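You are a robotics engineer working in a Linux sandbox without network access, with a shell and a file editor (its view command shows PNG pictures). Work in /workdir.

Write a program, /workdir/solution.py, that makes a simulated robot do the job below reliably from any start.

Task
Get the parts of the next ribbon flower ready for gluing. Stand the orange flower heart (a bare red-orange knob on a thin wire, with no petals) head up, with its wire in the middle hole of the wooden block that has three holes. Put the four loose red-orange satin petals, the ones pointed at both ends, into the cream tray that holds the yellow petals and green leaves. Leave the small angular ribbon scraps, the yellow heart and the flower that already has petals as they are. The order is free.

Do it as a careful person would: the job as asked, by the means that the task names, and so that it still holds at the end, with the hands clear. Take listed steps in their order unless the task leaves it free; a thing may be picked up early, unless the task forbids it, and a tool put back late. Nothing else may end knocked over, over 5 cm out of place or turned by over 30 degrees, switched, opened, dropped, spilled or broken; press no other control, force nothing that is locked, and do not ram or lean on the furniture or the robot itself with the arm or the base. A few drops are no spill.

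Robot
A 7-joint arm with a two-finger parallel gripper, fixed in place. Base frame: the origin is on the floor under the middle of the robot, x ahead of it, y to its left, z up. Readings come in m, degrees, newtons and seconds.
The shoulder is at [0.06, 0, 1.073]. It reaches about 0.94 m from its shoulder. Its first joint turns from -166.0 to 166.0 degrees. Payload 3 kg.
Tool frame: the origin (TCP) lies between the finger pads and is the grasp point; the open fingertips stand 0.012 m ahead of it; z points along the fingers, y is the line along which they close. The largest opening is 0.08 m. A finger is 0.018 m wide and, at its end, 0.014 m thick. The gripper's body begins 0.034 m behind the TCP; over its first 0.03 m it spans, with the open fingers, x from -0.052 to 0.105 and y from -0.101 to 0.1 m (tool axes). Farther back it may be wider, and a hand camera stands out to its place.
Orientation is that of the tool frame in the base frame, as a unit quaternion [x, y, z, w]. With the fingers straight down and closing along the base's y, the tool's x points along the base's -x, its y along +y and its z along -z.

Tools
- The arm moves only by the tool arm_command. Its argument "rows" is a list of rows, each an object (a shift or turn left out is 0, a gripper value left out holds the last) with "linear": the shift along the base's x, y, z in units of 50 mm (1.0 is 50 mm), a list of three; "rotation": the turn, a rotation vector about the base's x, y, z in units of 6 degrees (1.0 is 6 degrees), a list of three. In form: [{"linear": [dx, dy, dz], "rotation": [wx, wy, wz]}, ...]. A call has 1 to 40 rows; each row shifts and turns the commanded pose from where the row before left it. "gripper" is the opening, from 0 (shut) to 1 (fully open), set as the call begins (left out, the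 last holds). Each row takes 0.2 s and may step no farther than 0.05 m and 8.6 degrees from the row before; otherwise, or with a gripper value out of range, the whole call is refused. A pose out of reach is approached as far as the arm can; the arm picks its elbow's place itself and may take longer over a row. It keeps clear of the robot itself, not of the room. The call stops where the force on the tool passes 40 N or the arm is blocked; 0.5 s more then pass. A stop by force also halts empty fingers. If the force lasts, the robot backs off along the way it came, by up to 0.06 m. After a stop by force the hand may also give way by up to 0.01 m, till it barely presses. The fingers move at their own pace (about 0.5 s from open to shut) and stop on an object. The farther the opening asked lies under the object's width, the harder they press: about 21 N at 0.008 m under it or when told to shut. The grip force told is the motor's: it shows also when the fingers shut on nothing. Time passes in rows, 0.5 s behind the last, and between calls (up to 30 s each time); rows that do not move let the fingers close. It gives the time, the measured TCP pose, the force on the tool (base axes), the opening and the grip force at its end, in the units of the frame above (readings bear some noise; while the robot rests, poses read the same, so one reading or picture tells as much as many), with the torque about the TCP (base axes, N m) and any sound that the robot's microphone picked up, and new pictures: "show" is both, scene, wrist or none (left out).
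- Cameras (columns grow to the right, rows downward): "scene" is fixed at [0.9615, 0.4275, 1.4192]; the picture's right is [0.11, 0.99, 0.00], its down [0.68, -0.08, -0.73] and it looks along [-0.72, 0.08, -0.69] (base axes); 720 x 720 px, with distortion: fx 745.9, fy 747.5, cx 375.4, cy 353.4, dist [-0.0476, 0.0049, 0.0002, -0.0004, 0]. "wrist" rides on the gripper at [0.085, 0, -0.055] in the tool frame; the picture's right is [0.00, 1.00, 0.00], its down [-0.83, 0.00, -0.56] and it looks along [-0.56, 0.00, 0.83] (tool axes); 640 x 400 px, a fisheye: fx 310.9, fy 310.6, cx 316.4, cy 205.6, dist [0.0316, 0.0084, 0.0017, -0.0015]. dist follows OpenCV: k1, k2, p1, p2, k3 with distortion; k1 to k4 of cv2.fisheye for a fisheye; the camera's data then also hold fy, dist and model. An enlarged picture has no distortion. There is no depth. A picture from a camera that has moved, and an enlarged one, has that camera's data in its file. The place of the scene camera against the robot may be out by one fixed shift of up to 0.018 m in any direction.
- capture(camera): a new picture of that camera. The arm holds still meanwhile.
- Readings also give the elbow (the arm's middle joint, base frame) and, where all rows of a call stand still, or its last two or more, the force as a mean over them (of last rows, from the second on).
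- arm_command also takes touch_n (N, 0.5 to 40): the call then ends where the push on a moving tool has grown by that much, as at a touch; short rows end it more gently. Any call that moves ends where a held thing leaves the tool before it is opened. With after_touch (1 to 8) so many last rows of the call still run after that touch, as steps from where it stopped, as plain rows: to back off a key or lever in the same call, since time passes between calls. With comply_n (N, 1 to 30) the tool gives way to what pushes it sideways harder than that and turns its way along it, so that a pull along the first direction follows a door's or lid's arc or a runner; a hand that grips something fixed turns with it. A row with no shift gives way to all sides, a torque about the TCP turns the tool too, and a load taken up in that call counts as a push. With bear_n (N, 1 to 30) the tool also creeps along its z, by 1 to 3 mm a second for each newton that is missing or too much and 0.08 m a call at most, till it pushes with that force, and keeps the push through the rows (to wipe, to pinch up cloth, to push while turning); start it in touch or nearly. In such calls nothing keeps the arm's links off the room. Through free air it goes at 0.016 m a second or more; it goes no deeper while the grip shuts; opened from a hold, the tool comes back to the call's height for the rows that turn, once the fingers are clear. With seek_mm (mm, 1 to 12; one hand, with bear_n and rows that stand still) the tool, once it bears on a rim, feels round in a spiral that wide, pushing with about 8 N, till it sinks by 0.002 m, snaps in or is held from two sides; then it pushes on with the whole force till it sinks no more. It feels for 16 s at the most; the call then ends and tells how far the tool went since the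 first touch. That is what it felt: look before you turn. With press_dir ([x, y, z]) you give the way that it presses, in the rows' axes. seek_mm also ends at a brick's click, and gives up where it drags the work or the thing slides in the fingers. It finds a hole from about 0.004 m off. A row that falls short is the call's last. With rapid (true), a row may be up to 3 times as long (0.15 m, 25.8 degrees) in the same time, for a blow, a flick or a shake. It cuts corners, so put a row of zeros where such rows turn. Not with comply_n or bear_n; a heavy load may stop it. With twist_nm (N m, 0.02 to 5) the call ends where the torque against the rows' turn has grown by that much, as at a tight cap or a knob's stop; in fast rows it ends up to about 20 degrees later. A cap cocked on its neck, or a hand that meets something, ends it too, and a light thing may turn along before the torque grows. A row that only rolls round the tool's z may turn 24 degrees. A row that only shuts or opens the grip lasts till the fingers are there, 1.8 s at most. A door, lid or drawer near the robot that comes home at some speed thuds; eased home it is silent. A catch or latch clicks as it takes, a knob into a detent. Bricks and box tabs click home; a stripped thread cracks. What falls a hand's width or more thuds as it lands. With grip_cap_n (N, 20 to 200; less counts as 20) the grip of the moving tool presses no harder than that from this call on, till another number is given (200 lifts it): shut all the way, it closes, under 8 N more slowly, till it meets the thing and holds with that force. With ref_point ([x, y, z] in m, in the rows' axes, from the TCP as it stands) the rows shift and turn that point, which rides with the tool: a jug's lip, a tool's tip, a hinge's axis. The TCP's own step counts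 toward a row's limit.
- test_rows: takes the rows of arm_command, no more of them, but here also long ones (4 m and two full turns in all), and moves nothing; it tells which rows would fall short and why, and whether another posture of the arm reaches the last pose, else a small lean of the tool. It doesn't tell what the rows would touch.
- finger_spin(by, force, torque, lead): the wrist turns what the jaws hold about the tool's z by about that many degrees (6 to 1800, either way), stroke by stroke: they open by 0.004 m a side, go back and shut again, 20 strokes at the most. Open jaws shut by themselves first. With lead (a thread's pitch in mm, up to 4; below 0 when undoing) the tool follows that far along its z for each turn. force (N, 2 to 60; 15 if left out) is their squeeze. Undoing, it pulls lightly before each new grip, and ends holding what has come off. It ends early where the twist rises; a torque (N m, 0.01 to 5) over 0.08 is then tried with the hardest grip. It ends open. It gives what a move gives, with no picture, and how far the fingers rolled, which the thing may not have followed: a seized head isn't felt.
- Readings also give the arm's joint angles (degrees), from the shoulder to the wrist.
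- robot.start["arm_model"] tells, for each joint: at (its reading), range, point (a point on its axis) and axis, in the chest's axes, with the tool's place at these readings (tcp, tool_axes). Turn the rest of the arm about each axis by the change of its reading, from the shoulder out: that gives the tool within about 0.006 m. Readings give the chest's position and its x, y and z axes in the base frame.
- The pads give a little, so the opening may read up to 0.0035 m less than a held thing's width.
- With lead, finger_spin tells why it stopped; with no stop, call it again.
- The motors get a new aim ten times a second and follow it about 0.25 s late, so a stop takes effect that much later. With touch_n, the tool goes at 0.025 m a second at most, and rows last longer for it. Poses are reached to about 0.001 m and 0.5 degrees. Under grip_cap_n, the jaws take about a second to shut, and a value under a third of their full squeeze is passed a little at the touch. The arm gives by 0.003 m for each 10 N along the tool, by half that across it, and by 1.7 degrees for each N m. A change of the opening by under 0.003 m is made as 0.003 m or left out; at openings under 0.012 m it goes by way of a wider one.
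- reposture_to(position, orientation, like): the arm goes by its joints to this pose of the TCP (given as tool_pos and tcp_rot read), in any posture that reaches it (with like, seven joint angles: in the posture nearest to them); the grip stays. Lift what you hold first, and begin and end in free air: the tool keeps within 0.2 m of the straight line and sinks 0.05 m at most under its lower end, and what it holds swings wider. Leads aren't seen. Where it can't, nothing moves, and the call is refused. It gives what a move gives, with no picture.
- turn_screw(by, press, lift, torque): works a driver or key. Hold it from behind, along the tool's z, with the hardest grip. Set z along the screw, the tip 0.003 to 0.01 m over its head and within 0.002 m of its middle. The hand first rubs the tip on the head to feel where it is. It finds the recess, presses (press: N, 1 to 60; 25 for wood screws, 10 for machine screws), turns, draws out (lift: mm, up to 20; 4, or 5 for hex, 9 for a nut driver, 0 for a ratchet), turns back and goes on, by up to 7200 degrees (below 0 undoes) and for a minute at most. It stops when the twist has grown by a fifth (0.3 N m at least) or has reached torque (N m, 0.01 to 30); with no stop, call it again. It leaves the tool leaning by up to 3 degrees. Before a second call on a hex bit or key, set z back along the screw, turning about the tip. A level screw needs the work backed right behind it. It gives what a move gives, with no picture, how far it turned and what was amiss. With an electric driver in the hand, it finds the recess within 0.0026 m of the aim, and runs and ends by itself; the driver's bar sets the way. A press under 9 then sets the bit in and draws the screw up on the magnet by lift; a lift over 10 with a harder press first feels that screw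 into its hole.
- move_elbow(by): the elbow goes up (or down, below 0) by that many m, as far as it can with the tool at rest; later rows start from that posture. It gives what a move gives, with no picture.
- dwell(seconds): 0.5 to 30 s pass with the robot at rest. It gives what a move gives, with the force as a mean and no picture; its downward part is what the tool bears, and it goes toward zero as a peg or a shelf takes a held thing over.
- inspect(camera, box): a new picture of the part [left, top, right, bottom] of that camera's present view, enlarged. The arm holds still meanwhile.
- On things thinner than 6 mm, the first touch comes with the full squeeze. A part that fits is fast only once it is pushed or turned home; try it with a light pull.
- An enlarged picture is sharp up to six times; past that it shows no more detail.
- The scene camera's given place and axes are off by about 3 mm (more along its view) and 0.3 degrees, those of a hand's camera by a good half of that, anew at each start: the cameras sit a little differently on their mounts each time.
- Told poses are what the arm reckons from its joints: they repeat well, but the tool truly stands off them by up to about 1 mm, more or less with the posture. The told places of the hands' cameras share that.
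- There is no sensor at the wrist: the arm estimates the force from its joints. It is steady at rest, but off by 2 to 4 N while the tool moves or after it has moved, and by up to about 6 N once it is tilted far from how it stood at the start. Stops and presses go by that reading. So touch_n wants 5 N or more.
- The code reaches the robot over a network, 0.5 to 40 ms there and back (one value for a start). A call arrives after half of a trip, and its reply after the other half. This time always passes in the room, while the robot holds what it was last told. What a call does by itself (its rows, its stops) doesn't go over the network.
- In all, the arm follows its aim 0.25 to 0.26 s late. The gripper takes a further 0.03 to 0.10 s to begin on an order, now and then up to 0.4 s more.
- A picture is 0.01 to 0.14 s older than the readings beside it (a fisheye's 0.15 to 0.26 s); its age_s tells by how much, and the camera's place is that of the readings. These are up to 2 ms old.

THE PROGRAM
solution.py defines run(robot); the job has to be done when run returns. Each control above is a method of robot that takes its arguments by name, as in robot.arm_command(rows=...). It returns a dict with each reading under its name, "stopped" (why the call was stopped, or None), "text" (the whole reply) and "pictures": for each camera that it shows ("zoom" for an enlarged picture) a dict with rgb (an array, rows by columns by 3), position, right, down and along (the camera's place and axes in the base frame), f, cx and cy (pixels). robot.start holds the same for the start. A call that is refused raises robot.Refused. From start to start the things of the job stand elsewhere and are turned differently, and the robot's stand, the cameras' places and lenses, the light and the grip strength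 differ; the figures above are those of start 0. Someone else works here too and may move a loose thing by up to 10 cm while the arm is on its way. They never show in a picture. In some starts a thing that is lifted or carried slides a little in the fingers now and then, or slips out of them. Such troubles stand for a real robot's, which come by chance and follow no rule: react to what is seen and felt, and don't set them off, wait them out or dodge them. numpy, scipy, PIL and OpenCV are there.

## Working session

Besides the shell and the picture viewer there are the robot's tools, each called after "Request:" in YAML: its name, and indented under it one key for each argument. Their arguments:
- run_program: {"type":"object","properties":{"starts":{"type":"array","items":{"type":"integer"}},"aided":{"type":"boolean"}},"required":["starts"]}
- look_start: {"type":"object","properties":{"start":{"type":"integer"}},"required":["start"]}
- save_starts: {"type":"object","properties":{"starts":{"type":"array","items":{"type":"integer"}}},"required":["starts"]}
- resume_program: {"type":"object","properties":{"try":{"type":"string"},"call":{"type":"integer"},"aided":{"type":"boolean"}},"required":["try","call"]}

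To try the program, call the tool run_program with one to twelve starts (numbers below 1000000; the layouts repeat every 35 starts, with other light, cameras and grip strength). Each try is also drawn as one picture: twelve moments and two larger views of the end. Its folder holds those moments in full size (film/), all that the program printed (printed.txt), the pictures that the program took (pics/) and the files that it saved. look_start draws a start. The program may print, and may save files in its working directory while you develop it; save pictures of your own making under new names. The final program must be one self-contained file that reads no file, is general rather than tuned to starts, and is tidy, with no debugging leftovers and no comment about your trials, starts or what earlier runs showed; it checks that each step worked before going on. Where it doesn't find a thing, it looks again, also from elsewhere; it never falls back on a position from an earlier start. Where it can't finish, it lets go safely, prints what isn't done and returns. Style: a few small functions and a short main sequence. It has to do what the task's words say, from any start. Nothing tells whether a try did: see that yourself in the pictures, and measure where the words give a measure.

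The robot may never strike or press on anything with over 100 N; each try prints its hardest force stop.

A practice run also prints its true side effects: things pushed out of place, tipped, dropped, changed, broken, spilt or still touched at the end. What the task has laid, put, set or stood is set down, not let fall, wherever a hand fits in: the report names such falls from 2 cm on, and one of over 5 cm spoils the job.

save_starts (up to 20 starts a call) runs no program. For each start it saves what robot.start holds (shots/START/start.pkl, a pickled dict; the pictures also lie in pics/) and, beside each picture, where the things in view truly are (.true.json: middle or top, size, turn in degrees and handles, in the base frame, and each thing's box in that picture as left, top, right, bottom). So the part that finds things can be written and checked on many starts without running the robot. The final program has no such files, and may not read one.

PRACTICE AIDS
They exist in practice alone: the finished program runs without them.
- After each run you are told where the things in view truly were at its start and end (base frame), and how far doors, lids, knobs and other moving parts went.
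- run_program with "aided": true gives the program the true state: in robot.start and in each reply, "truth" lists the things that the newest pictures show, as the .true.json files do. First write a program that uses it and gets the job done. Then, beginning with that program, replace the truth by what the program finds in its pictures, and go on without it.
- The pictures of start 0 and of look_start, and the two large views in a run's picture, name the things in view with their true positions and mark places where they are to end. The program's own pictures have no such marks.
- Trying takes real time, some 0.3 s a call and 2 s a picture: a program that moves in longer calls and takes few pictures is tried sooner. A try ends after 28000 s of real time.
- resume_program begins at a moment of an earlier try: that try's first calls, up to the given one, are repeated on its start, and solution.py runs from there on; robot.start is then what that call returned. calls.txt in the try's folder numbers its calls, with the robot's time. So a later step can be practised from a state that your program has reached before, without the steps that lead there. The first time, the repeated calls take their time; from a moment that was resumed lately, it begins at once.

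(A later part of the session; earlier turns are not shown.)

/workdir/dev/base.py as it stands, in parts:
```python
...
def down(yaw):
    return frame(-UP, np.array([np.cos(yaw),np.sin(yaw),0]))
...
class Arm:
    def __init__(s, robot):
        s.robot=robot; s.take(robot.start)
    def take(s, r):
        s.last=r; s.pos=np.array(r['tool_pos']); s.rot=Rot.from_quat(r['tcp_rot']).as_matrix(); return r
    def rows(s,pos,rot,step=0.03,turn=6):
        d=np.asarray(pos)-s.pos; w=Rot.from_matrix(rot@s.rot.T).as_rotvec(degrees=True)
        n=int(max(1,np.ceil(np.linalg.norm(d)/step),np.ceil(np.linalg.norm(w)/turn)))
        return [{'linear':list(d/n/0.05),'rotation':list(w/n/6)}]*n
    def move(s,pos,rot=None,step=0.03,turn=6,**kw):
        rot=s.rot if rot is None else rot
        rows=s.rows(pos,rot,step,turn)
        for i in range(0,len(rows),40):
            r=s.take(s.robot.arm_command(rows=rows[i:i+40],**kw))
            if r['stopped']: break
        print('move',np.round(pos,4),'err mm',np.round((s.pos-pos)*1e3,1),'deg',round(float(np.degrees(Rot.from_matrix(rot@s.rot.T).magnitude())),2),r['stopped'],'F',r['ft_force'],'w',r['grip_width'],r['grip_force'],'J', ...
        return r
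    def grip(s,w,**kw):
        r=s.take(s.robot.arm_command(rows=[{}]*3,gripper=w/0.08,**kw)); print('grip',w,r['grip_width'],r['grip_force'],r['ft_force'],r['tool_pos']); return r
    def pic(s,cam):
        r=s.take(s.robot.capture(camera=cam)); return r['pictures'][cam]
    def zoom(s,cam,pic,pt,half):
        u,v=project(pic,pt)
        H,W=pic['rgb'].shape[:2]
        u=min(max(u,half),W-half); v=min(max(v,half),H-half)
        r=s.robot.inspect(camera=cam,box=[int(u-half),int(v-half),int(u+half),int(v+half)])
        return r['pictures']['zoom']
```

Request:
run_program:
  starts: [0]

```text
start 0: the program ran to its end; ended at 11 s after 16 calls; force stops 0; side effects: none; picture: runs/004_start0/film.png
truly, at the start (base frame, m): flower heart middle [0.56, 0.479, 0.775], turned 77.0 degrees; ribbon petal middle [0.513, 0.619, 0.761], its own corners [[0.525, 0.623, 0.76], [0.508, 0.627, 0.761], [0.503, 0.616, 0.761], [0.522, 0.611, 0.761]], 100% lying open; petal tray top [0.411, 0.513, 0.764], turned 56.0 degrees; ribbon petal middle [0.489, 0.686, 0.762], its own corners [[0.478, 0.682, 0.762], [0.485, 0.678, 0.762], [0.508, 0.677, 0.76], [0.478, 0.699, 0.76]], 100% lying open; ribbon petal middle [0.47, 0.626, 0.762], its own corners [[0.461, 0.634, 0.761], [0.468, 0.617, 0.762], [0.478, 0.623, 0.761], [0.472, 0.637, 0.761]], 100% lying open; ribbon petal middle [0.516, 0.653, 0.761], its own corners [[0.524, 0.658, 0.762], [0.51, 0.664, 0.761], [0.504, 0.649, 0.76], [0.517, 0.643, 0.76]], 100% lying open; flower stand middle [0.219, 0.474, 0.785], turned 45.0 degrees; ribbon petal middle [0.348, 0.517, 0.766], its own corners [[0.354, 0.507, 0.765], [0.356, 0.528, 0.765], [0.344, 0.529, 0.765], [0.34, 0.505, 0.764]], 100% lying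 open; ribbon petal middle [0.392, 0.5, 0.766], its own corners [[0.389, 0.514, 0.765], [0.382, 0.491, 0.765], [0.394, 0.486, 0.765], [0.401, 0.506, 0.765]], 100% lying open
truly, at the end (base frame, m): flower heart middle [0.56, 0.479, 0.775], turned 77.0 degrees; centre flower stand hole top [0.219, 0.474, 0.772], turned 45.0 degrees; ribbon petal middle [0.513, 0.619, 0.761], its own corners [[0.525, 0.623, 0.76], [0.508, 0.627, 0.761], [0.503, 0.616, 0.761], [0.522, 0.611, 0.761]], 100% lying open; petal tray top [0.411, 0.513, 0.764], turned 56.0 degrees; ribbon petal middle [0.489, 0.686, 0.762], its own corners [[0.478, 0.682, 0.762], [0.485, 0.678, 0.762], [0.508, 0.677, 0.76], [0.478, 0.699, 0.76]], 100% lying open; ribbon petal middle [0.47, 0.626, 0.762], its own corners [[0.461, 0.634, 0.761], [0.468, 0.617, 0.762], [0.478, 0.623, 0.761], [0.472, 0.637, 0.761]], 100% lying open; ribbon petal middle [0.516, 0.653, 0.761], its own corners [[0.524, 0.658, 0.762], [0.51, 0.664, 0.761], [0.504, 0.649, 0.76], [0.517, 0.643, 0.76]], 100% lying open; flower stand middle [0.219, 0.474, 0.785], turned 45.0 degrees; ribbon petal middle [0.348, 0.517, 0.766], its own corners [[0.354, 0.507, 0.765], [0.356, 0.528, 0.765], [0.344, 0.529, 0.765], [0.34, 0.505, 0.764]], 100% lying open; ribbon petal middle [0.392, 0.5, 0.766], its own corners [[0.389, 0.514, 0.765], [0.382, 0.491, 0.765], [0.394, 0.486, 0.765], [0.401, 0.506, 0.765]], 100% lying open; ribbon petal middle [0.385, 0.561, 0.766], its own corners [[0.389, 0.572, 0.766], [0.371, 0.561, 0.765], [0.378, 0.55, 0.765], [0.399, 0.561, 0.764]], 100% lying open; petal tray middle [0.411, 0.513, 0.768], turned 56.0 degrees; ribbon leaf middle [0.432, 0.456, 0.766], its own corners [[0.448, 0.452, 0.764], [0.426, 0.471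, 0.765], [0.417, 0.46, 0.767], [0.439, 0.441, 0.765]], 100% lying open; ribbon petal middle [0.416, 0.543, 0.766], its own corners [[0.419, 0.532, 0.766], [0.427, 0.551, 0.766], [0.415, 0.557, 0.764], [0.405, 0.535, 0.764]], 100% lying open; ribbon leaf middle [0.451, 0.485, 0.766], its own corners [[0.468, 0.483, 0.765], [0.443, 0.5, 0.765], [0.435, 0.487, 0.765], [0.459, 0.471, 0.765]], 100% lying open; flower heart middle [0.189, 0.752, 0.766], turned 45.0 degrees
['Refused', 'start']
{'position': array([0.9615, 0.4275, 1.4192]), 'right': array([0.1115, 0.9938, 0.    ]), 'down': array([ 0.6818, -0.0765, -0.7275]), 'along': array([-0.723 ,  0.0811, -0.6861]), 'f': 6607.7, 'cx': 381.0, 'cy': -2011.8, 'age_s': 0.089, 'rgb': (720, 720, 3)}
move [0.53 0.53 0.95] err mm [-0.6  0.5 -0.9] deg 0.35 None F [0.2, -0.2, 0.0] w 0.0801 0.0 J [46.9, 35.3, 2.0, 85.8, -1.2, 59.3, 4.2]
t: 4.2
tool_pos: [0.5294, 0.5305, 0.9491]
tcp_rot: [-0.382, 0.924, 0.0, -0.003]
ft_force: [0.2, -0.2, 0.0]
wrist_torque: [0.0, -0.13, -0.02]
grip_width: 0.0801
grip_force: 0.0
joint angles: [46.9, 35.3, 2.0, 85.8, -1.2, 59.3, 4.2]
elbow: [0.229, 0.184, 1.283]
joints allow a turn about the tool's z of: [130.0, -230.0]
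chest position: [-0.0001, -0.0, 1.0731]
chest axes: [[1.0, -0.0001, 0.0], [0.0001, 1.0, 0.0], [0.0, 0.0, 1.0]]
{'position': array([0.4695, 0.4698, 1.0052]), 'right': array([-0.7055,  0.7088,  0.002 ]), 'down': array([0.5885, 0.584 , 0.5591]), 'along': array([ 0.3951,  0.3956, -0.8291]), 'f': 1946.3, 'cx': 1288.5, 'cy': 623.3, 'age_s': 0.182, 'rgb': (640, 640, 3)}
move [0.48 0.62 0.86] err mm [-0.3  0.5  1. ] deg 0.48 None F [2.2, 0.3, -0.2] w 0.0237 0.1 J [53.9, 50.0, 2.9, 73.9, -2.9, 55.8, 12.7]
{'position': array([0.4186, 0.5598, 0.916 ]), 'right': array([-7.032e-01,  7.110e-01,  4.000e-04]), 'down': array([0.5856, 0.5788, 0.5675]), 'along': array([ 0.4032,  0.3993, -0.8234]), 'f': 149.2, 'cx': 319.8, 'cy': 319.8, 'age_s': 0.185, 'rgb': (640, 640, 3)}
0.48 times; it has an f, cx and cy of its own
move [0.48 0.62 0.95] err mm [ 0.1 -1.2 -0.6] deg 0.36 None F [0.9, -0.6, -0.3] w 0.0237 0.0 J [53.2, 43.6, 3.7, 71.5, -2.6, 65.1, 11.8]
move [0.48 0.62 0.95] err mm [0.1 0.3 0.3] deg 0.36 None F [0.5, 0.0, -0.3] w 0.0237 0.0 J [53.3, 43.9, 3.7, 70.9, -2.7, 65.4, 11.9]
move [0.19 0.45 0.95] err mm [-0.2 -0.3  0.7] deg 0.42 None F [0.9, 1.5, 0.2] w 0.0 17.0 J [61.0, -3.2, 13.0, 142.2, 1.1, 40.6, 28.3]
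{'stopped': None, 'text': 'would fall short: row 1 (row 1: the arm is stretched; short by 0.463 m and 0.0 degrees; no clear posture reaches the last pose from here)', 'would fall short': 'row 1 (row 1: the arm is stretched; short by 0.463 m and 0.0 degrees; no clear posture reaches the last pose from here)', 'pictures': {}}
```

```bash
cd /workdir; ls runs/004_start0 runs/004_start0/pics; cat runs/004_start0/calls.txt; cat > dev/tile.py <<'E'
import sys,cv2,numpy as np
out,cols,size=sys.argv[1],int(sys.argv[2]),int(sys.argv[3])
ims=[]
for f in sys.argv[4:]:
    im=cv2.imread(f); h,w=im.shape[:2]; k=size/max(h,w)
    im=cv2.resize(im,(round(w*k),round(h*k)),interpolation=cv2.INTER_AREA)
    c=np.zeros((size,size,3),np.uint8); c[:im.shape[0],:im.shape[1]]=im
    cv2.putText(c,f.split('/')[-1][:-4],(5,18),0,0.6,(0,255,0),2); ims.append(c)
while len(ims)%cols: ims.append(ims[0]*0)
cv2.imwrite(out,np.vstack([np.hstack(ims[i:i+cols]) for i in range(0,len(ims),cols)]))
E
python3 dev/tile.py dev/t.png 4 500 runs/004_start0/pics/*zoom*.png runs/004_start0/pics/00[1-9]*wrist.png
```

```text
runs/004_start0:
calls.txt
film
film.png
pics
printed.txt
solution.py

runs/004_start0/pics:
000_scene.json
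000_scene.png
000_wrist.json
000_wrist.png
001_zoom.json
001_zoom.png
002_zoom.json
002_zoom.png
003_zoom.json
003_zoom.png
004_zoom.json
004_zoom.png
005_scene.json
005_scene.png
005_wrist.json
005_wrist.png
006_zoom.json
006_zoom.png
007_zoom.json
007_zoom.png
008_scene.json
008_scene.png
008_wrist.json
008_wrist.png
009_zoom.json
009_zoom.png
010_zoom.json
010_zoom.png
011_zoom.json
011_zoom.png
014_scene.json
014_scene.png
014_wrist.json
014_wrist.png
015_zoom.json
015_zoom.png
1 0.1 s inspect
2 0.1 s inspect
3 0.1 s inspect
4 0.1 s inspect
5 4.2 s arm_command
6 4.3 s inspect
7 4.3 s inspect
8 5.8 s arm_command
9 5.9 s inspect
10 5.9 s inspect
11 5.9 s inspect
12 7.0 s arm_command
13 7.8 s arm_command
14 10.7 s arm_command
15 10.7 s inspect
16 10.7 s test_rows
```

View /workdir/dev/t.png

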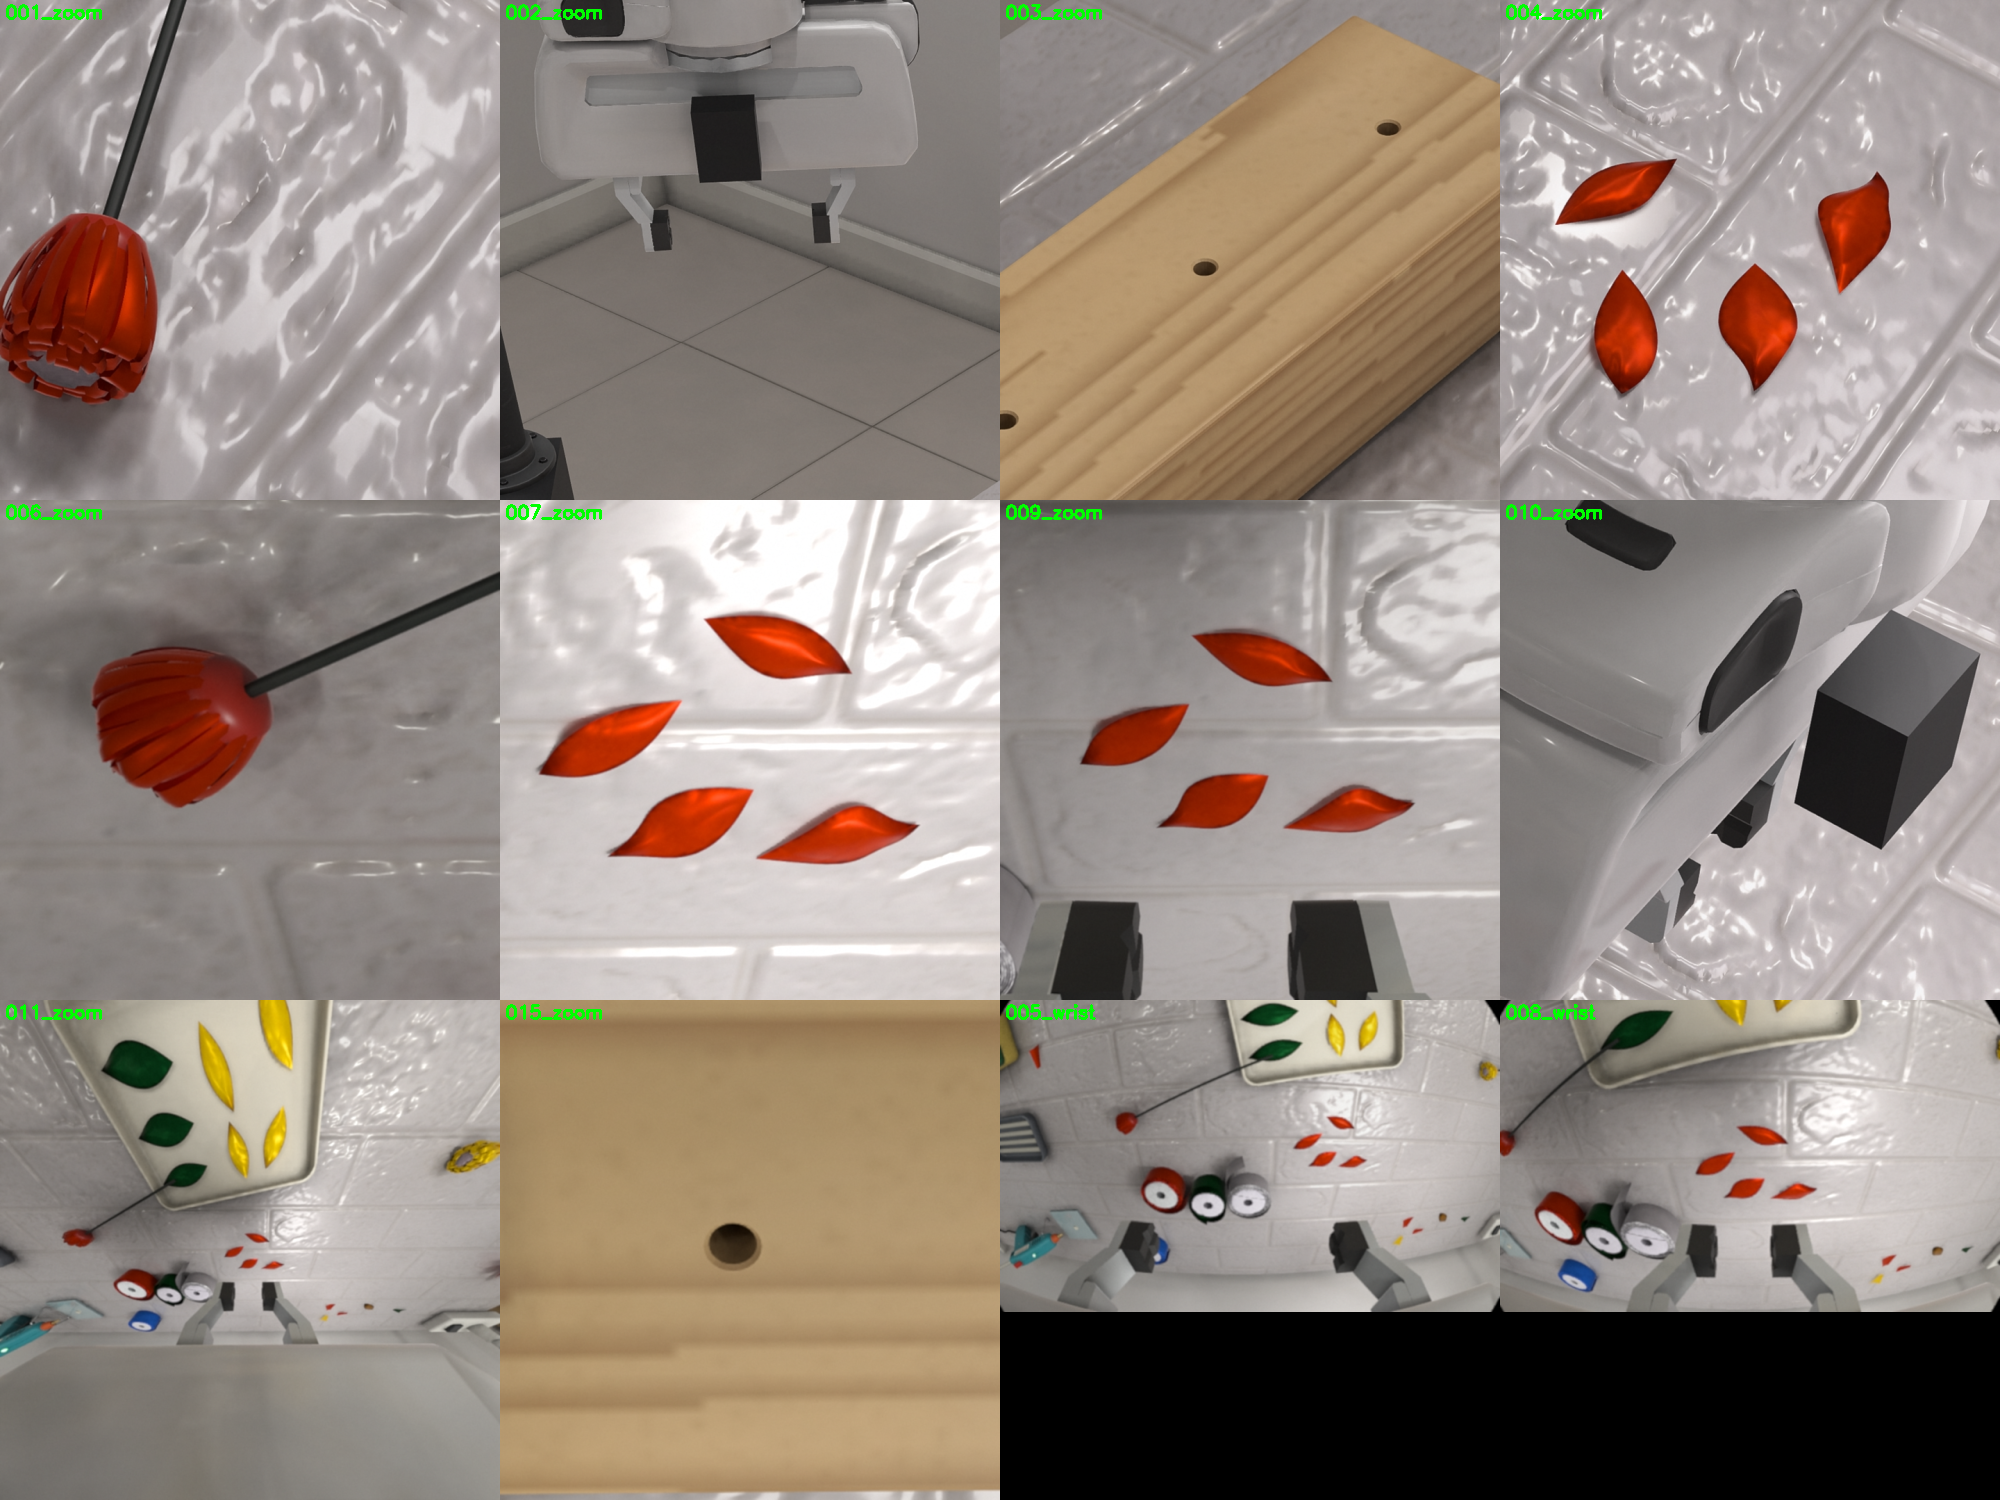

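```bash
cd /workdir; cat > dev/e2.py <<'E'
def run(robot):
    a=Arm(robot)
    sc=robot.start['pictures']['scene']
    def wz(half=70):
        w=a.pic('wrist'); a.zoom('wrist',w,a.pos+a.rot[:,2]*0.012,half)
    for (p,yaw,z,goal,close) in [((0.513,0.619),167,0.7725,(0.41,0.513),0.0),((0.470,0.626),114,0.7735,(0.44,0.53),0.0)]:
        R=down(np.radians(yaw))
        a.move([*p,0.85],R,gripper=0.026/0.08)
        a.move([*p,0.78],R)
        a.move([*p,z],R,step=0.002)
        a.move([*p,z],R,step=0.002)
        wz()
        a.grip(close)
        wz()
        a.move([*p,0.80],R,step=0.01)
        wz()
        a.zoom('scene',sc,a.pos,40)
        a.move([*goal,0.80],R)
        a.move([*goal,0.781],R,step=0.01)
        a.grip(0.02)
        a.move([*goal,0.83],R)
        wz(100)
E
cat dev/base.py dev/e2.py > solution.py
```

```text
(no output)
```

Request:
run_program:
  starts: [0]

```text
start 0: the program crashed; ended at 9 s after 5 calls; force stops 0; side effects: petal is still touched; picture: runs/005_start0/film.png
truly, at the start (base frame, m): flower heart middle [0.56, 0.479, 0.775], turned 77.0 degrees; ribbon petal middle [0.513, 0.619, 0.761], its own corners [[0.525, 0.623, 0.76], [0.508, 0.627, 0.761], [0.503, 0.616, 0.761], [0.522, 0.611, 0.761]], 100% lying open; petal tray top [0.411, 0.513, 0.764], turned 56.0 degrees; ribbon petal middle [0.489, 0.686, 0.762], its own corners [[0.478, 0.682, 0.762], [0.485, 0.678, 0.762], [0.508, 0.677, 0.76], [0.478, 0.699, 0.76]], 100% lying open; ribbon petal middle [0.47, 0.626, 0.762], its own corners [[0.461, 0.634, 0.761], [0.468, 0.617, 0.762], [0.478, 0.623, 0.761], [0.472, 0.637, 0.761]], 100% lying open; ribbon petal middle [0.516, 0.653, 0.761], its own corners [[0.524, 0.658, 0.762], [0.51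, 0.664, 0.761], [0.504, 0.649, 0.76], [0.517, 0.643, 0.76]], 100% lying open; flower stand middle [0.219, 0.474, 0.785], turned 45.0 degrees; ribbon petal middle [0.348, 0.517, 0.766], its own corners [[0.354, 0.507, 0.765], [0.356, 0.528, 0.765], [0.344, 0.529, 0.765], [0.34, 0.505, 0.764]], 100% lying open; ribbon petal middle [0.392, 0.5, 0.766], its own corners [[0.389, 0.514, 0.765], [0.382, 0.491, 0.765], [0.394, 0.486, 0.765], [0.401, 0.506, 0.765]], 100% lying open
truly, at the end (base frame, m): flower heart middle [0.56, 0.479, 0.775], turned 77.0 degrees; ribbon petal middle [0.513, 0.619, 0.761], its own corners [[0.525, 0.623, 0.76], [0.508, 0.627, 0.761], [0.503, 0.616, 0.761], [0.522, 0.611, 0.761]], 100% lying open; petal tray top [0.411, 0.513, 0.764], turned 56.0 degrees; ribbon petal middle [0.489, 0.686, 0.762], its own corners [[0.478, 0.682, 0.762], [0.485, 0.678, 0.762], [0.508, 0.677, 0.76], [0.478, 0.699, 0.76]], 100% lying open; ribbon petal middle [0.47, 0.626, 0.762], its own corners [[0.461, 0.634, 0.761], [0.468, 0.617, 0.762], [0.478, 0.623, 0.761], [0.472, 0.637, 0.761]], 100% lying open; ribbon petal middle [0.516, 0.653, 0.76], its own corners [[0.525, 0.659, 0.76], [0.51, 0.664, 0.76], [0.504, 0.649, 0.76], [0.517, 0.643, 0.76]], 100% lying open; ribbon roll middle [0.613, 0.621, 0.772], turned -45.0 degrees; ribbon end middle [0.617, 0.615, 0.772], its own corners [[0.59, 0.634, 0.76], [0.582, 0.578, 0.76], [0.579, 0.58, 0.785], [0.59, 0.634, 0.785]], 16% lying open; ribbon leaf middle [0.471, 0.514, 0.766], its own corners [[0.487, 0.514, 0.765], [0.461, 0.528, 0.765], [0.455, 0.515, 0.765], [0.481, 0.501, 0.765]], 100% lying open; ribbon petal middle [0.416, 0.543, 0.766], its own corners [[0.419, 0.532, 0.766], [0.427, 0.551, 0.766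], [0.415, 0.557, 0.764], [0.405, 0.535, 0.764]], 100% lying open; ribbon petal middle [0.385, 0.561, 0.766], its own corners [[0.389, 0.572, 0.766], [0.371, 0.561, 0.765], [0.378, 0.55, 0.765], [0.399, 0.561, 0.764]], 100% lying open; ribbon roll middle [0.656, 0.588, 0.772], turned -45.0 degrees; ribbon leaf middle [0.451, 0.485, 0.766], its own corners [[0.468, 0.483, 0.765], [0.443, 0.5, 0.765], [0.435, 0.487, 0.765], [0.459, 0.471, 0.765]], 100% lying open; petal tray middle [0.411, 0.513, 0.768], turned 56.0 degrees; ribbon end middle [0.661, 0.589, 0.772], its own corners [[0.677, 0.578, 0.76], [0.686, 0.612, 0.76], [0.686, 0.612, 0.785], [0.677, 0.578, 0.785]], 15% lying open; ribbon petal middle [0.392, 0.5, 0.766], its own corners [[0.389, 0.514, 0.765], [0.382, 0.491, 0.765], [0.394, 0.486, 0.765], [0.401, 0.506, 0.765]], 100% lying open
move [0.513 0.619 0.85 ] err mm [-1.1  0.1  0.3] deg 0.33 None F [1.5, 0.4, 0.2] w 0.0258 0.0 J [50.0, 55.6, 6.1, 65.6, -5.6, 59.1, 69.5]
move [0.513 0.619 0.78 ] err mm [ 1.3 -0.4 -0.6] deg 0.44 None F [0.1, -0.5, -0.2] w 0.0258 0.2 J [50.4, 63.2, 5.4, 62.6, -6.1, 54.5, 69.1]
move [0.513  0.619  0.7725] err mm [0.6 0.1 2.2] deg 0.39 None F [0.9, -0.3, 2.7] w 0.0258 0.1 J [50.3, 63.8, 5.5, 62.2, -5.8, 54.2, 69.3]
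move [0.513  0.619  0.7725] err mm [0.7 0.  2. ] deg 0.42 None F [1.0, -0.3, 5.5] w 0.0258 0.0 J [50.3, 63.7, 5.4, 62.3, -5.8, 54.0, 69.4]
Traceback (most recent call last):
  File "solution.py", line 64, in run
    wz()
    ~~^^
  File "solution.py", line 57, in wz
    w=a.pic('wrist'); a.zoom('wrist',w,a.pos+a.rot[:,2]*0.012,half)
  File "solution.py", line 46, in pic
    r=s.take(s.robot.capture(camera=cam)); return r['pictures'][cam]
  File "solution.py", line 30, in take
    s.last=r; s.pos=np.array(r['tool_pos']); s.rot=Rot.from_quat(r['tcp_rot']).as_matrix(); return r
                             ~^^^^^^^^^^^^
KeyError: 'tool_pos'
```

```bash
cd /workdir; d=$(ls -d runs/* | tail -1); python3 dev/tile.py dev/t.png 5 400 $d/pics/*zoom*.png
```

```text
[ WARN:0@0.027] global loadsave.cpp:275 findDecoder imread_('runs/005_start0/pics/*zoom*.png'): can't open/read file: check file path/integrity
Traceback (most recent call last):
  File "/workdir/dev/tile.py", line 5, in <module>
    im=cv2.imread(f); h,w=im.shape[:2]; k=size/max(h,w)
                          ^^^^^^^^
AttributeError: 'NoneType' object has no attribute 'shape'
```

View /workdir/dev/t.png

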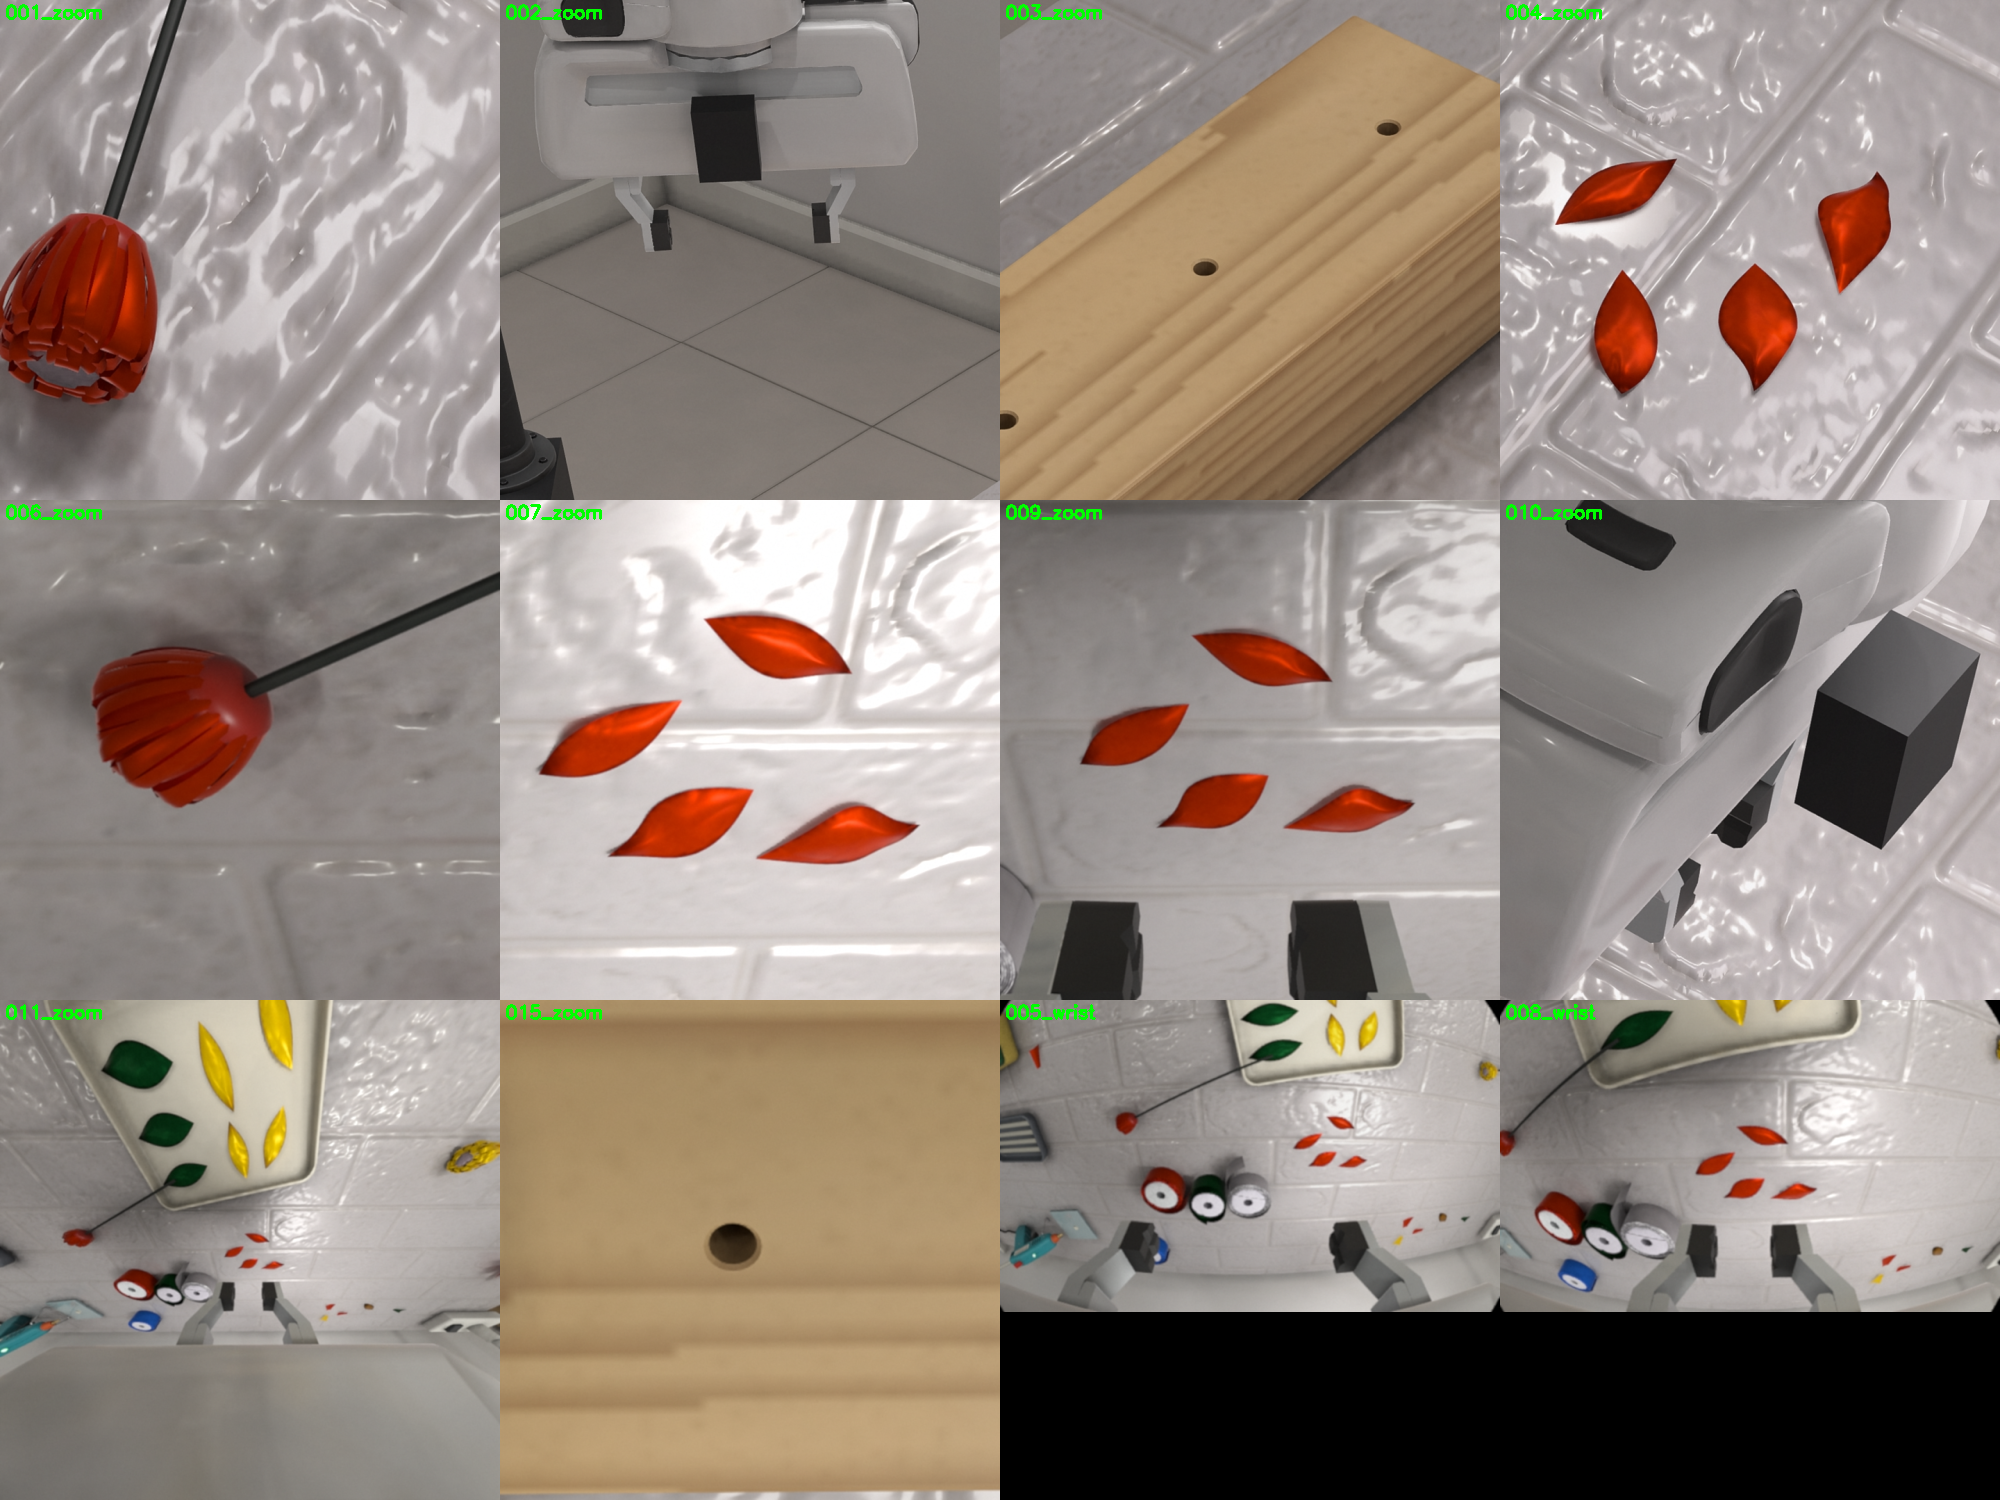

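```bash
cd /workdir; python3 - <<'E'
s=open('dev/base.py').read()
s=s.replace("s.robot=robot; s.take(robot.start)","s.robot=robot; s.take(robot.start); s.cp,s.cr=s.pos,s.rot")
s=s.replace("d=np.asarray(pos)-s.pos; w=Rot.from_matrix(rot@s.rot.T)","d=np.asarray(pos)-s.cp; w=Rot.from_matrix(rot@s.cr.T)")
s=s.replace("rot=s.rot if rot is None else rot","rot=s.cr if rot is None else rot")
s=s.replace("            if r['stopped']: break\n","            if r['stopped']: break\n        s.cp,s.cr=(s.pos,s.rot) if r['stopped'] else (np.array(pos,float),rot)\n")
s=s.replace("r=s.take(s.robot.capture(camera=cam))","r=s.robot.capture(camera=cam)")
s=s.replace(",'J',r['joint angles'])",")")
open('dev/base.py','w').write(s)
s=open('dev/e2.py').read()
s=s.replace("[((0.513,0.619),167,0.7725,(0.41,0.513),0.0),((0.470,0.626),114,0.7735,(0.44,0.53),0.0)]","[((0.470,0.626),114,0.7725,(0.425,0.505),0.0),((0.513,0.619),167,0.7725,(0.445,0.53),0.008)]")
s=s.replace("        a.move([*p,z],R,step=0.002)\n        a.move([*p,z],R,step=0.002)\n","        a.move([*p,z+0.002],R,step=0.002)\n        a.move([*p,z],R,step=0.002)\n")
open('dev/e2.py','w').write(s)
E
cat dev/base.py dev/e2.py > solution.py
```

```text
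(no output)
```

Request:
run_program:
  starts: [0]

```text
start 0: the program ran to its end; ended at 27 s after 38 calls; force stops 1, the hardest at 40 N; side effects: none; picture: runs/006_start0/film.png
truly, at the start (base frame, m): flower heart middle [0.56, 0.479, 0.775], turned 77.0 degrees; ribbon petal middle [0.513, 0.619, 0.761], its own corners [[0.525, 0.623, 0.76], [0.508, 0.627, 0.761], [0.503, 0.616, 0.761], [0.522, 0.611, 0.761]], 100% lying open; petal tray top [0.411, 0.513, 0.764], turned 56.0 degrees; ribbon petal middle [0.489, 0.686, 0.762], its own corners [[0.478, 0.682, 0.762], [0.485, 0.678, 0.762], [0.508, 0.677, 0.76], [0.478, 0.699, 0.76]], 100% lying open; ribbon petal middle [0.47, 0.626, 0.762], its own corners [[0.461, 0.634, 0.761], [0.468, 0.617, 0.762], [0.478, 0.623, 0.761], [0.472, 0.637, 0.761]], 100% lying open; ribbon petal middle [0.516, 0.653, 0.761], its own corners [[0.524, 0.658, 0.762], [0.51, 0.664, 0.761], [0.504, 0.649, 0.76], [0.517, 0.643, 0.76]], 100% lying open; flower stand middle [0.219, 0.474, 0.785], turned 45.0 degrees; ribbon petal middle [0.348, 0.517, 0.766], its own corners [[0.354, 0.507, 0.765], [0.356, 0.528, 0.765], [0.344, 0.529, 0.765], [0.34, 0.505, 0.764]], 100% lying open; ribbon petal middle [0.392, 0.5, 0.766], its own corners [[0.389, 0.514, 0.765], [0.382, 0.491, 0.765], [0.394, 0.486, 0.765], [0.401, 0.506, 0.765]], 100% lying open
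truly, at the end (base frame, m): flower heart middle [0.56, 0.479, 0.775], turned 77.0 degrees; ribbon petal middle [0.445, 0.53, 0.768], its own corners [[0.456, 0.533, 0.767], [0.439, 0.536, 0.765], [0.435, 0.528, 0.765], [0.455, 0.525, 0.767]], 92% lying open; petal tray top [0.411, 0.513, 0.764], turned 56.0 degrees; ribbon petal middle [0.489, 0.686, 0.762], its own corners [[0.478, 0.682, 0.762], [0.485, 0.678, 0.762], [0.508, 0.677, 0.76], [0.478, 0.699, 0.76]], 100% lying open; ribbon petal middle [0.467, 0.626, 0.763], its own corners [[0.458, 0.633, 0.761], [0.467, 0.617, 0.761], [0.475, 0.623, 0.761], [0.467, 0.636, 0.761]], 92% lying open; ribbon petal middle [0.513, 0.643, 0.761], its own corners [[0.522, 0.649, 0.761], [0.508, 0.654, 0.761], [0.502, 0.639, 0.761], [0.515, 0.634, 0.761]], 100% lying open; ribbon leaf middle [0.471, 0.514, 0.766], its own corners [[0.487, 0.514, 0.765], [0.461, 0.528, 0.765], [0.455, 0.515, 0.765], [0.481, 0.501, 0.765]], 100% lying open; ribbon petal middle [0.416, 0.543, 0.766], its own corners [[0.419, 0.532, 0.766], [0.427, 0.551, 0.766], [0.415, 0.557, 0.764], [0.405, 0.535, 0.764]], 100% lying open; petal tray middle [0.411, 0.513, 0.768], turned 56.0 degrees; ribbon leaf middle [0.451, 0.485, 0.766], its own corners [[0.468, 0.483, 0.765], [0.443, 0.5, 0.765], [0.435, 0.487, 0.765], [0.459, 0.471, 0.765]], 100% lying open; ribbon petal middle [0.392, 0.5, 0.766], its own corners [[0.389, 0.514, 0.765], [0.382, 0.491, 0.765], [0.394, 0.486, 0.765], [0.401, 0.506, 0.765]], 100% lying open; ribbon petal middle [0.385, 0.561, 0.766], its own corners [[0.389, 0.572, 0.766], [0.371, 0.561, 0.765], [0.378, 0.55, 0.765], [0.399, 0.561, 0.764]], 100% lying open; ribbon leaf middle [0.432, 0.456, 0.766], its own corners [[0.448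, 0.452, 0.764], [0.426, 0.471, 0.765], [0.417, 0.46, 0.767], [0.439, 0.441, 0.765]], 100% lying open; ribbon petal middle [0.348, 0.517, 0.766], its own corners [[0.354, 0.507, 0.765], [0.356, 0.528, 0.765], [0.344, 0.529, 0.765], [0.34, 0.505, 0.764]], 100% lying open; ribbon roll middle [0.613, 0.621, 0.772], turned -45.0 degrees; ribbon end middle [0.617, 0.615, 0.772], its own corners [[0.59, 0.634, 0.76], [0.582, 0.578, 0.76], [0.579, 0.58, 0.785], [0.59, 0.634, 0.785]], 16% lying open
move [0.47  0.626 0.85 ] err mm [ 0.  -0.7  0.8] deg 0.27 None F [0.8, 0.0, 0.0] w 0.0258 0.0
move [0.47  0.626 0.78 ] err mm [-0.1 -0.7  0.6] deg 0.12 None F [1.5, 0.3, -1.0] w 0.0258 0.2
move [0.47   0.626  0.7745] err mm [-0.5 -0.5  1. ] deg 0.12 None F [0.5, 0.6, 0.2] w 0.0258 0.1
move [0.47   0.626  0.7725] err mm [-0.1 -0.3  1.4] deg 0.12 None F [-0.1, 0.2, 1.8] w 0.0258 0.0
grip 0.0 0.0183 0.1 [0.0, 0.6, 1.1] [0.4695, 0.6258, 0.7739]
move [0.47  0.626 0.8  ] err mm [-0.6 -0.4  2.2] deg 0.12 None F [-0.1, -1.2, 0.7] w 0.0183 0.0
move [0.425 0.505 0.8  ] err mm [-0.4  0.   2.1] deg 0.27 None F [1.1, 0.6, -0.5] w 0.0183 0.1
move [0.425 0.505 0.781] err mm [ 0.  -0.3  1.7] deg 0.12 None F [1.8, 0.3, 0.4] w 0.0183 0.2
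grip 0.02 0.0183 0.0 [1.9, 0.2, 0.3] [0.4248, 0.5046, 0.7826]
move [0.425 0.505 0.83 ] err mm [-0.6 -0.6  1.7] deg 0.12 None F [0.8, -0.8, -0.2] w 0.0183 0.2
move [0.513 0.619 0.85 ] err mm [ 0.  -0.9  1.1] deg 0.48 None F [1.6, -0.8, -1.3] w 0.0264 0.0
move [0.513 0.619 0.78 ] err mm [-0.1 -0.1  2.6] deg 0.35 None F [0.7, 0.2, -1.4] w 0.0264 0.0
move [0.513  0.619  0.7745] err mm [ 0.  -0.2  1.4] deg 0.35 None F [0.1, 0.0, -1.3] w 0.0264 0.0
move [0.513  0.619  0.7725] err mm [ 0.2 -0.1  2.2] deg 0.44 None F [-0.6, -0.4, 0.6] w 0.0264 0.1
grip 0.008 0.0072 0.0 [-0.5, -0.4, 1.5] [0.5132, 0.619, 0.7748]
move [0.513 0.619 0.8  ] err mm [-0.2 -0.2  1.2] deg 0.39 None F [1.1, -0.3, -1.5] w 0.0072 0.0
move [0.445 0.53  0.8  ] err mm [-0.7  0.5  2.2] deg 0.29 None F [1.2, 0.8, 0.1] w 0.0072 0.0
move [0.445 0.53  0.781] err mm [0.2 0.4 1.8] deg 0.37 None F [0.5, -0.7, -0.4] w 0.0072 0.1
grip 0.02 0.0201 0.1 [0.5, -0.8, -0.4] [0.4452, 0.5304, 0.7828]
move [0.445 0.53  0.83 ] err mm [0.  0.2 1.3] deg 0.37 None F [0.2, -0.8, -0.9] w 0.0201 0.1
```

View /workdir/dev/t.png

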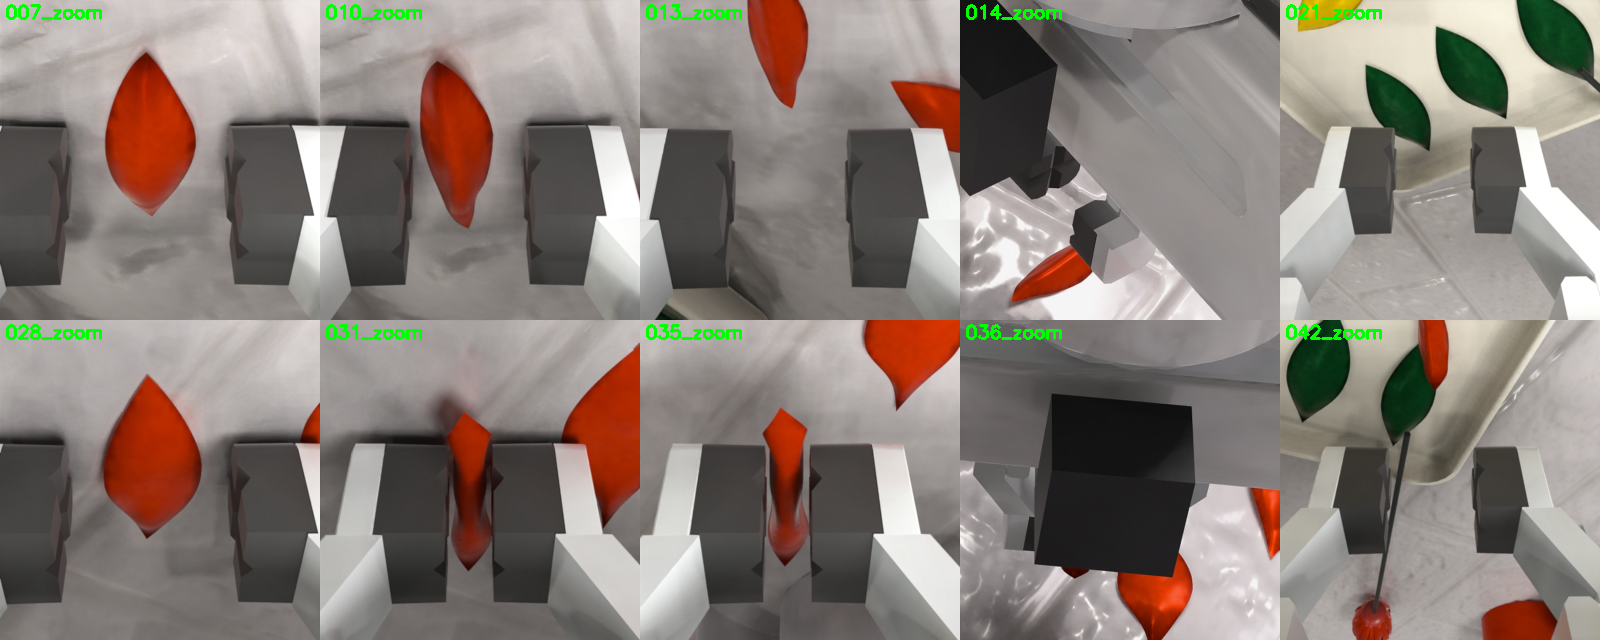

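```bash
cd /workdir; cat > dev/e3.py <<'E'
def run(robot):
    a=Arm(robot)
    def wz(half=70):
        w=robot.start['pictures']['wrist']
        robot.inspect(camera='wrist',box=[316-half,315-half,316+half,315+half])
    def raw(tag,**kw):
        r=a.take(robot.arm_command(**kw)); print(tag,r['tool_pos'],r['ft_force'],r['grip_width'],r['grip_force'],r['stopped'],r['t']); return r
    R=down(np.radians(225))
    a.move([0.42,0.66,0.85],R,gripper=0.3)
    a.move([0.42,0.66,0.777],R)
    for i in range(9):
        raw('step',rows=[{'linear':[0,0,-0.001/0.05]}])
    a.cp=a.cp-[0,0,0.009]
    a.move([0.42,0.66,0.78],R)
    r=raw('touch',rows=[{'linear':[0,0,-0.0007/0.05]}]*20,touch_n=5)
    raw('still',rows=[{}]*2)
    raw('up',rows=[{'linear':[0,0,0.001/0.05]}])
    raw('up',rows=[{'linear':[0,0,0.001/0.05]}])
    a.cp=a.pos
    a.move([0.42,0.66,0.82],R)
    for (p,yaw,bear,goal,close) in [((0.470,0.626),114,2,(0.425,0.505),0.012),((0.513,0.619),167,2,(0.36,0.49),0.010),((0.516,0.653),164,2,(0.41,0.47),0.013)]:
        R=down(np.radians(yaw))
        a.move([*p,0.80],R,gripper=0.025/0.08,grip_cap_n=20)
        a.move([*p,0.777],R)
        r=raw('bear',rows=[{}]*8,bear_n=bear)
        wz()
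        r=raw('close',rows=[{}]*3,gripper=close/0.08)
        wz()
        a.cp=a.pos
        a.move([*p,0.80],R,step=0.01)
        wz()
        a.move([*goal,0.80],R)
        a.move([*goal,0.779],R,step=0.01)
        a.grip(0.022)
        wz()
        a.move([*goal,0.80],R)
E
cat dev/base.py dev/e3.py > solution.py
```

```text
(no output)
```

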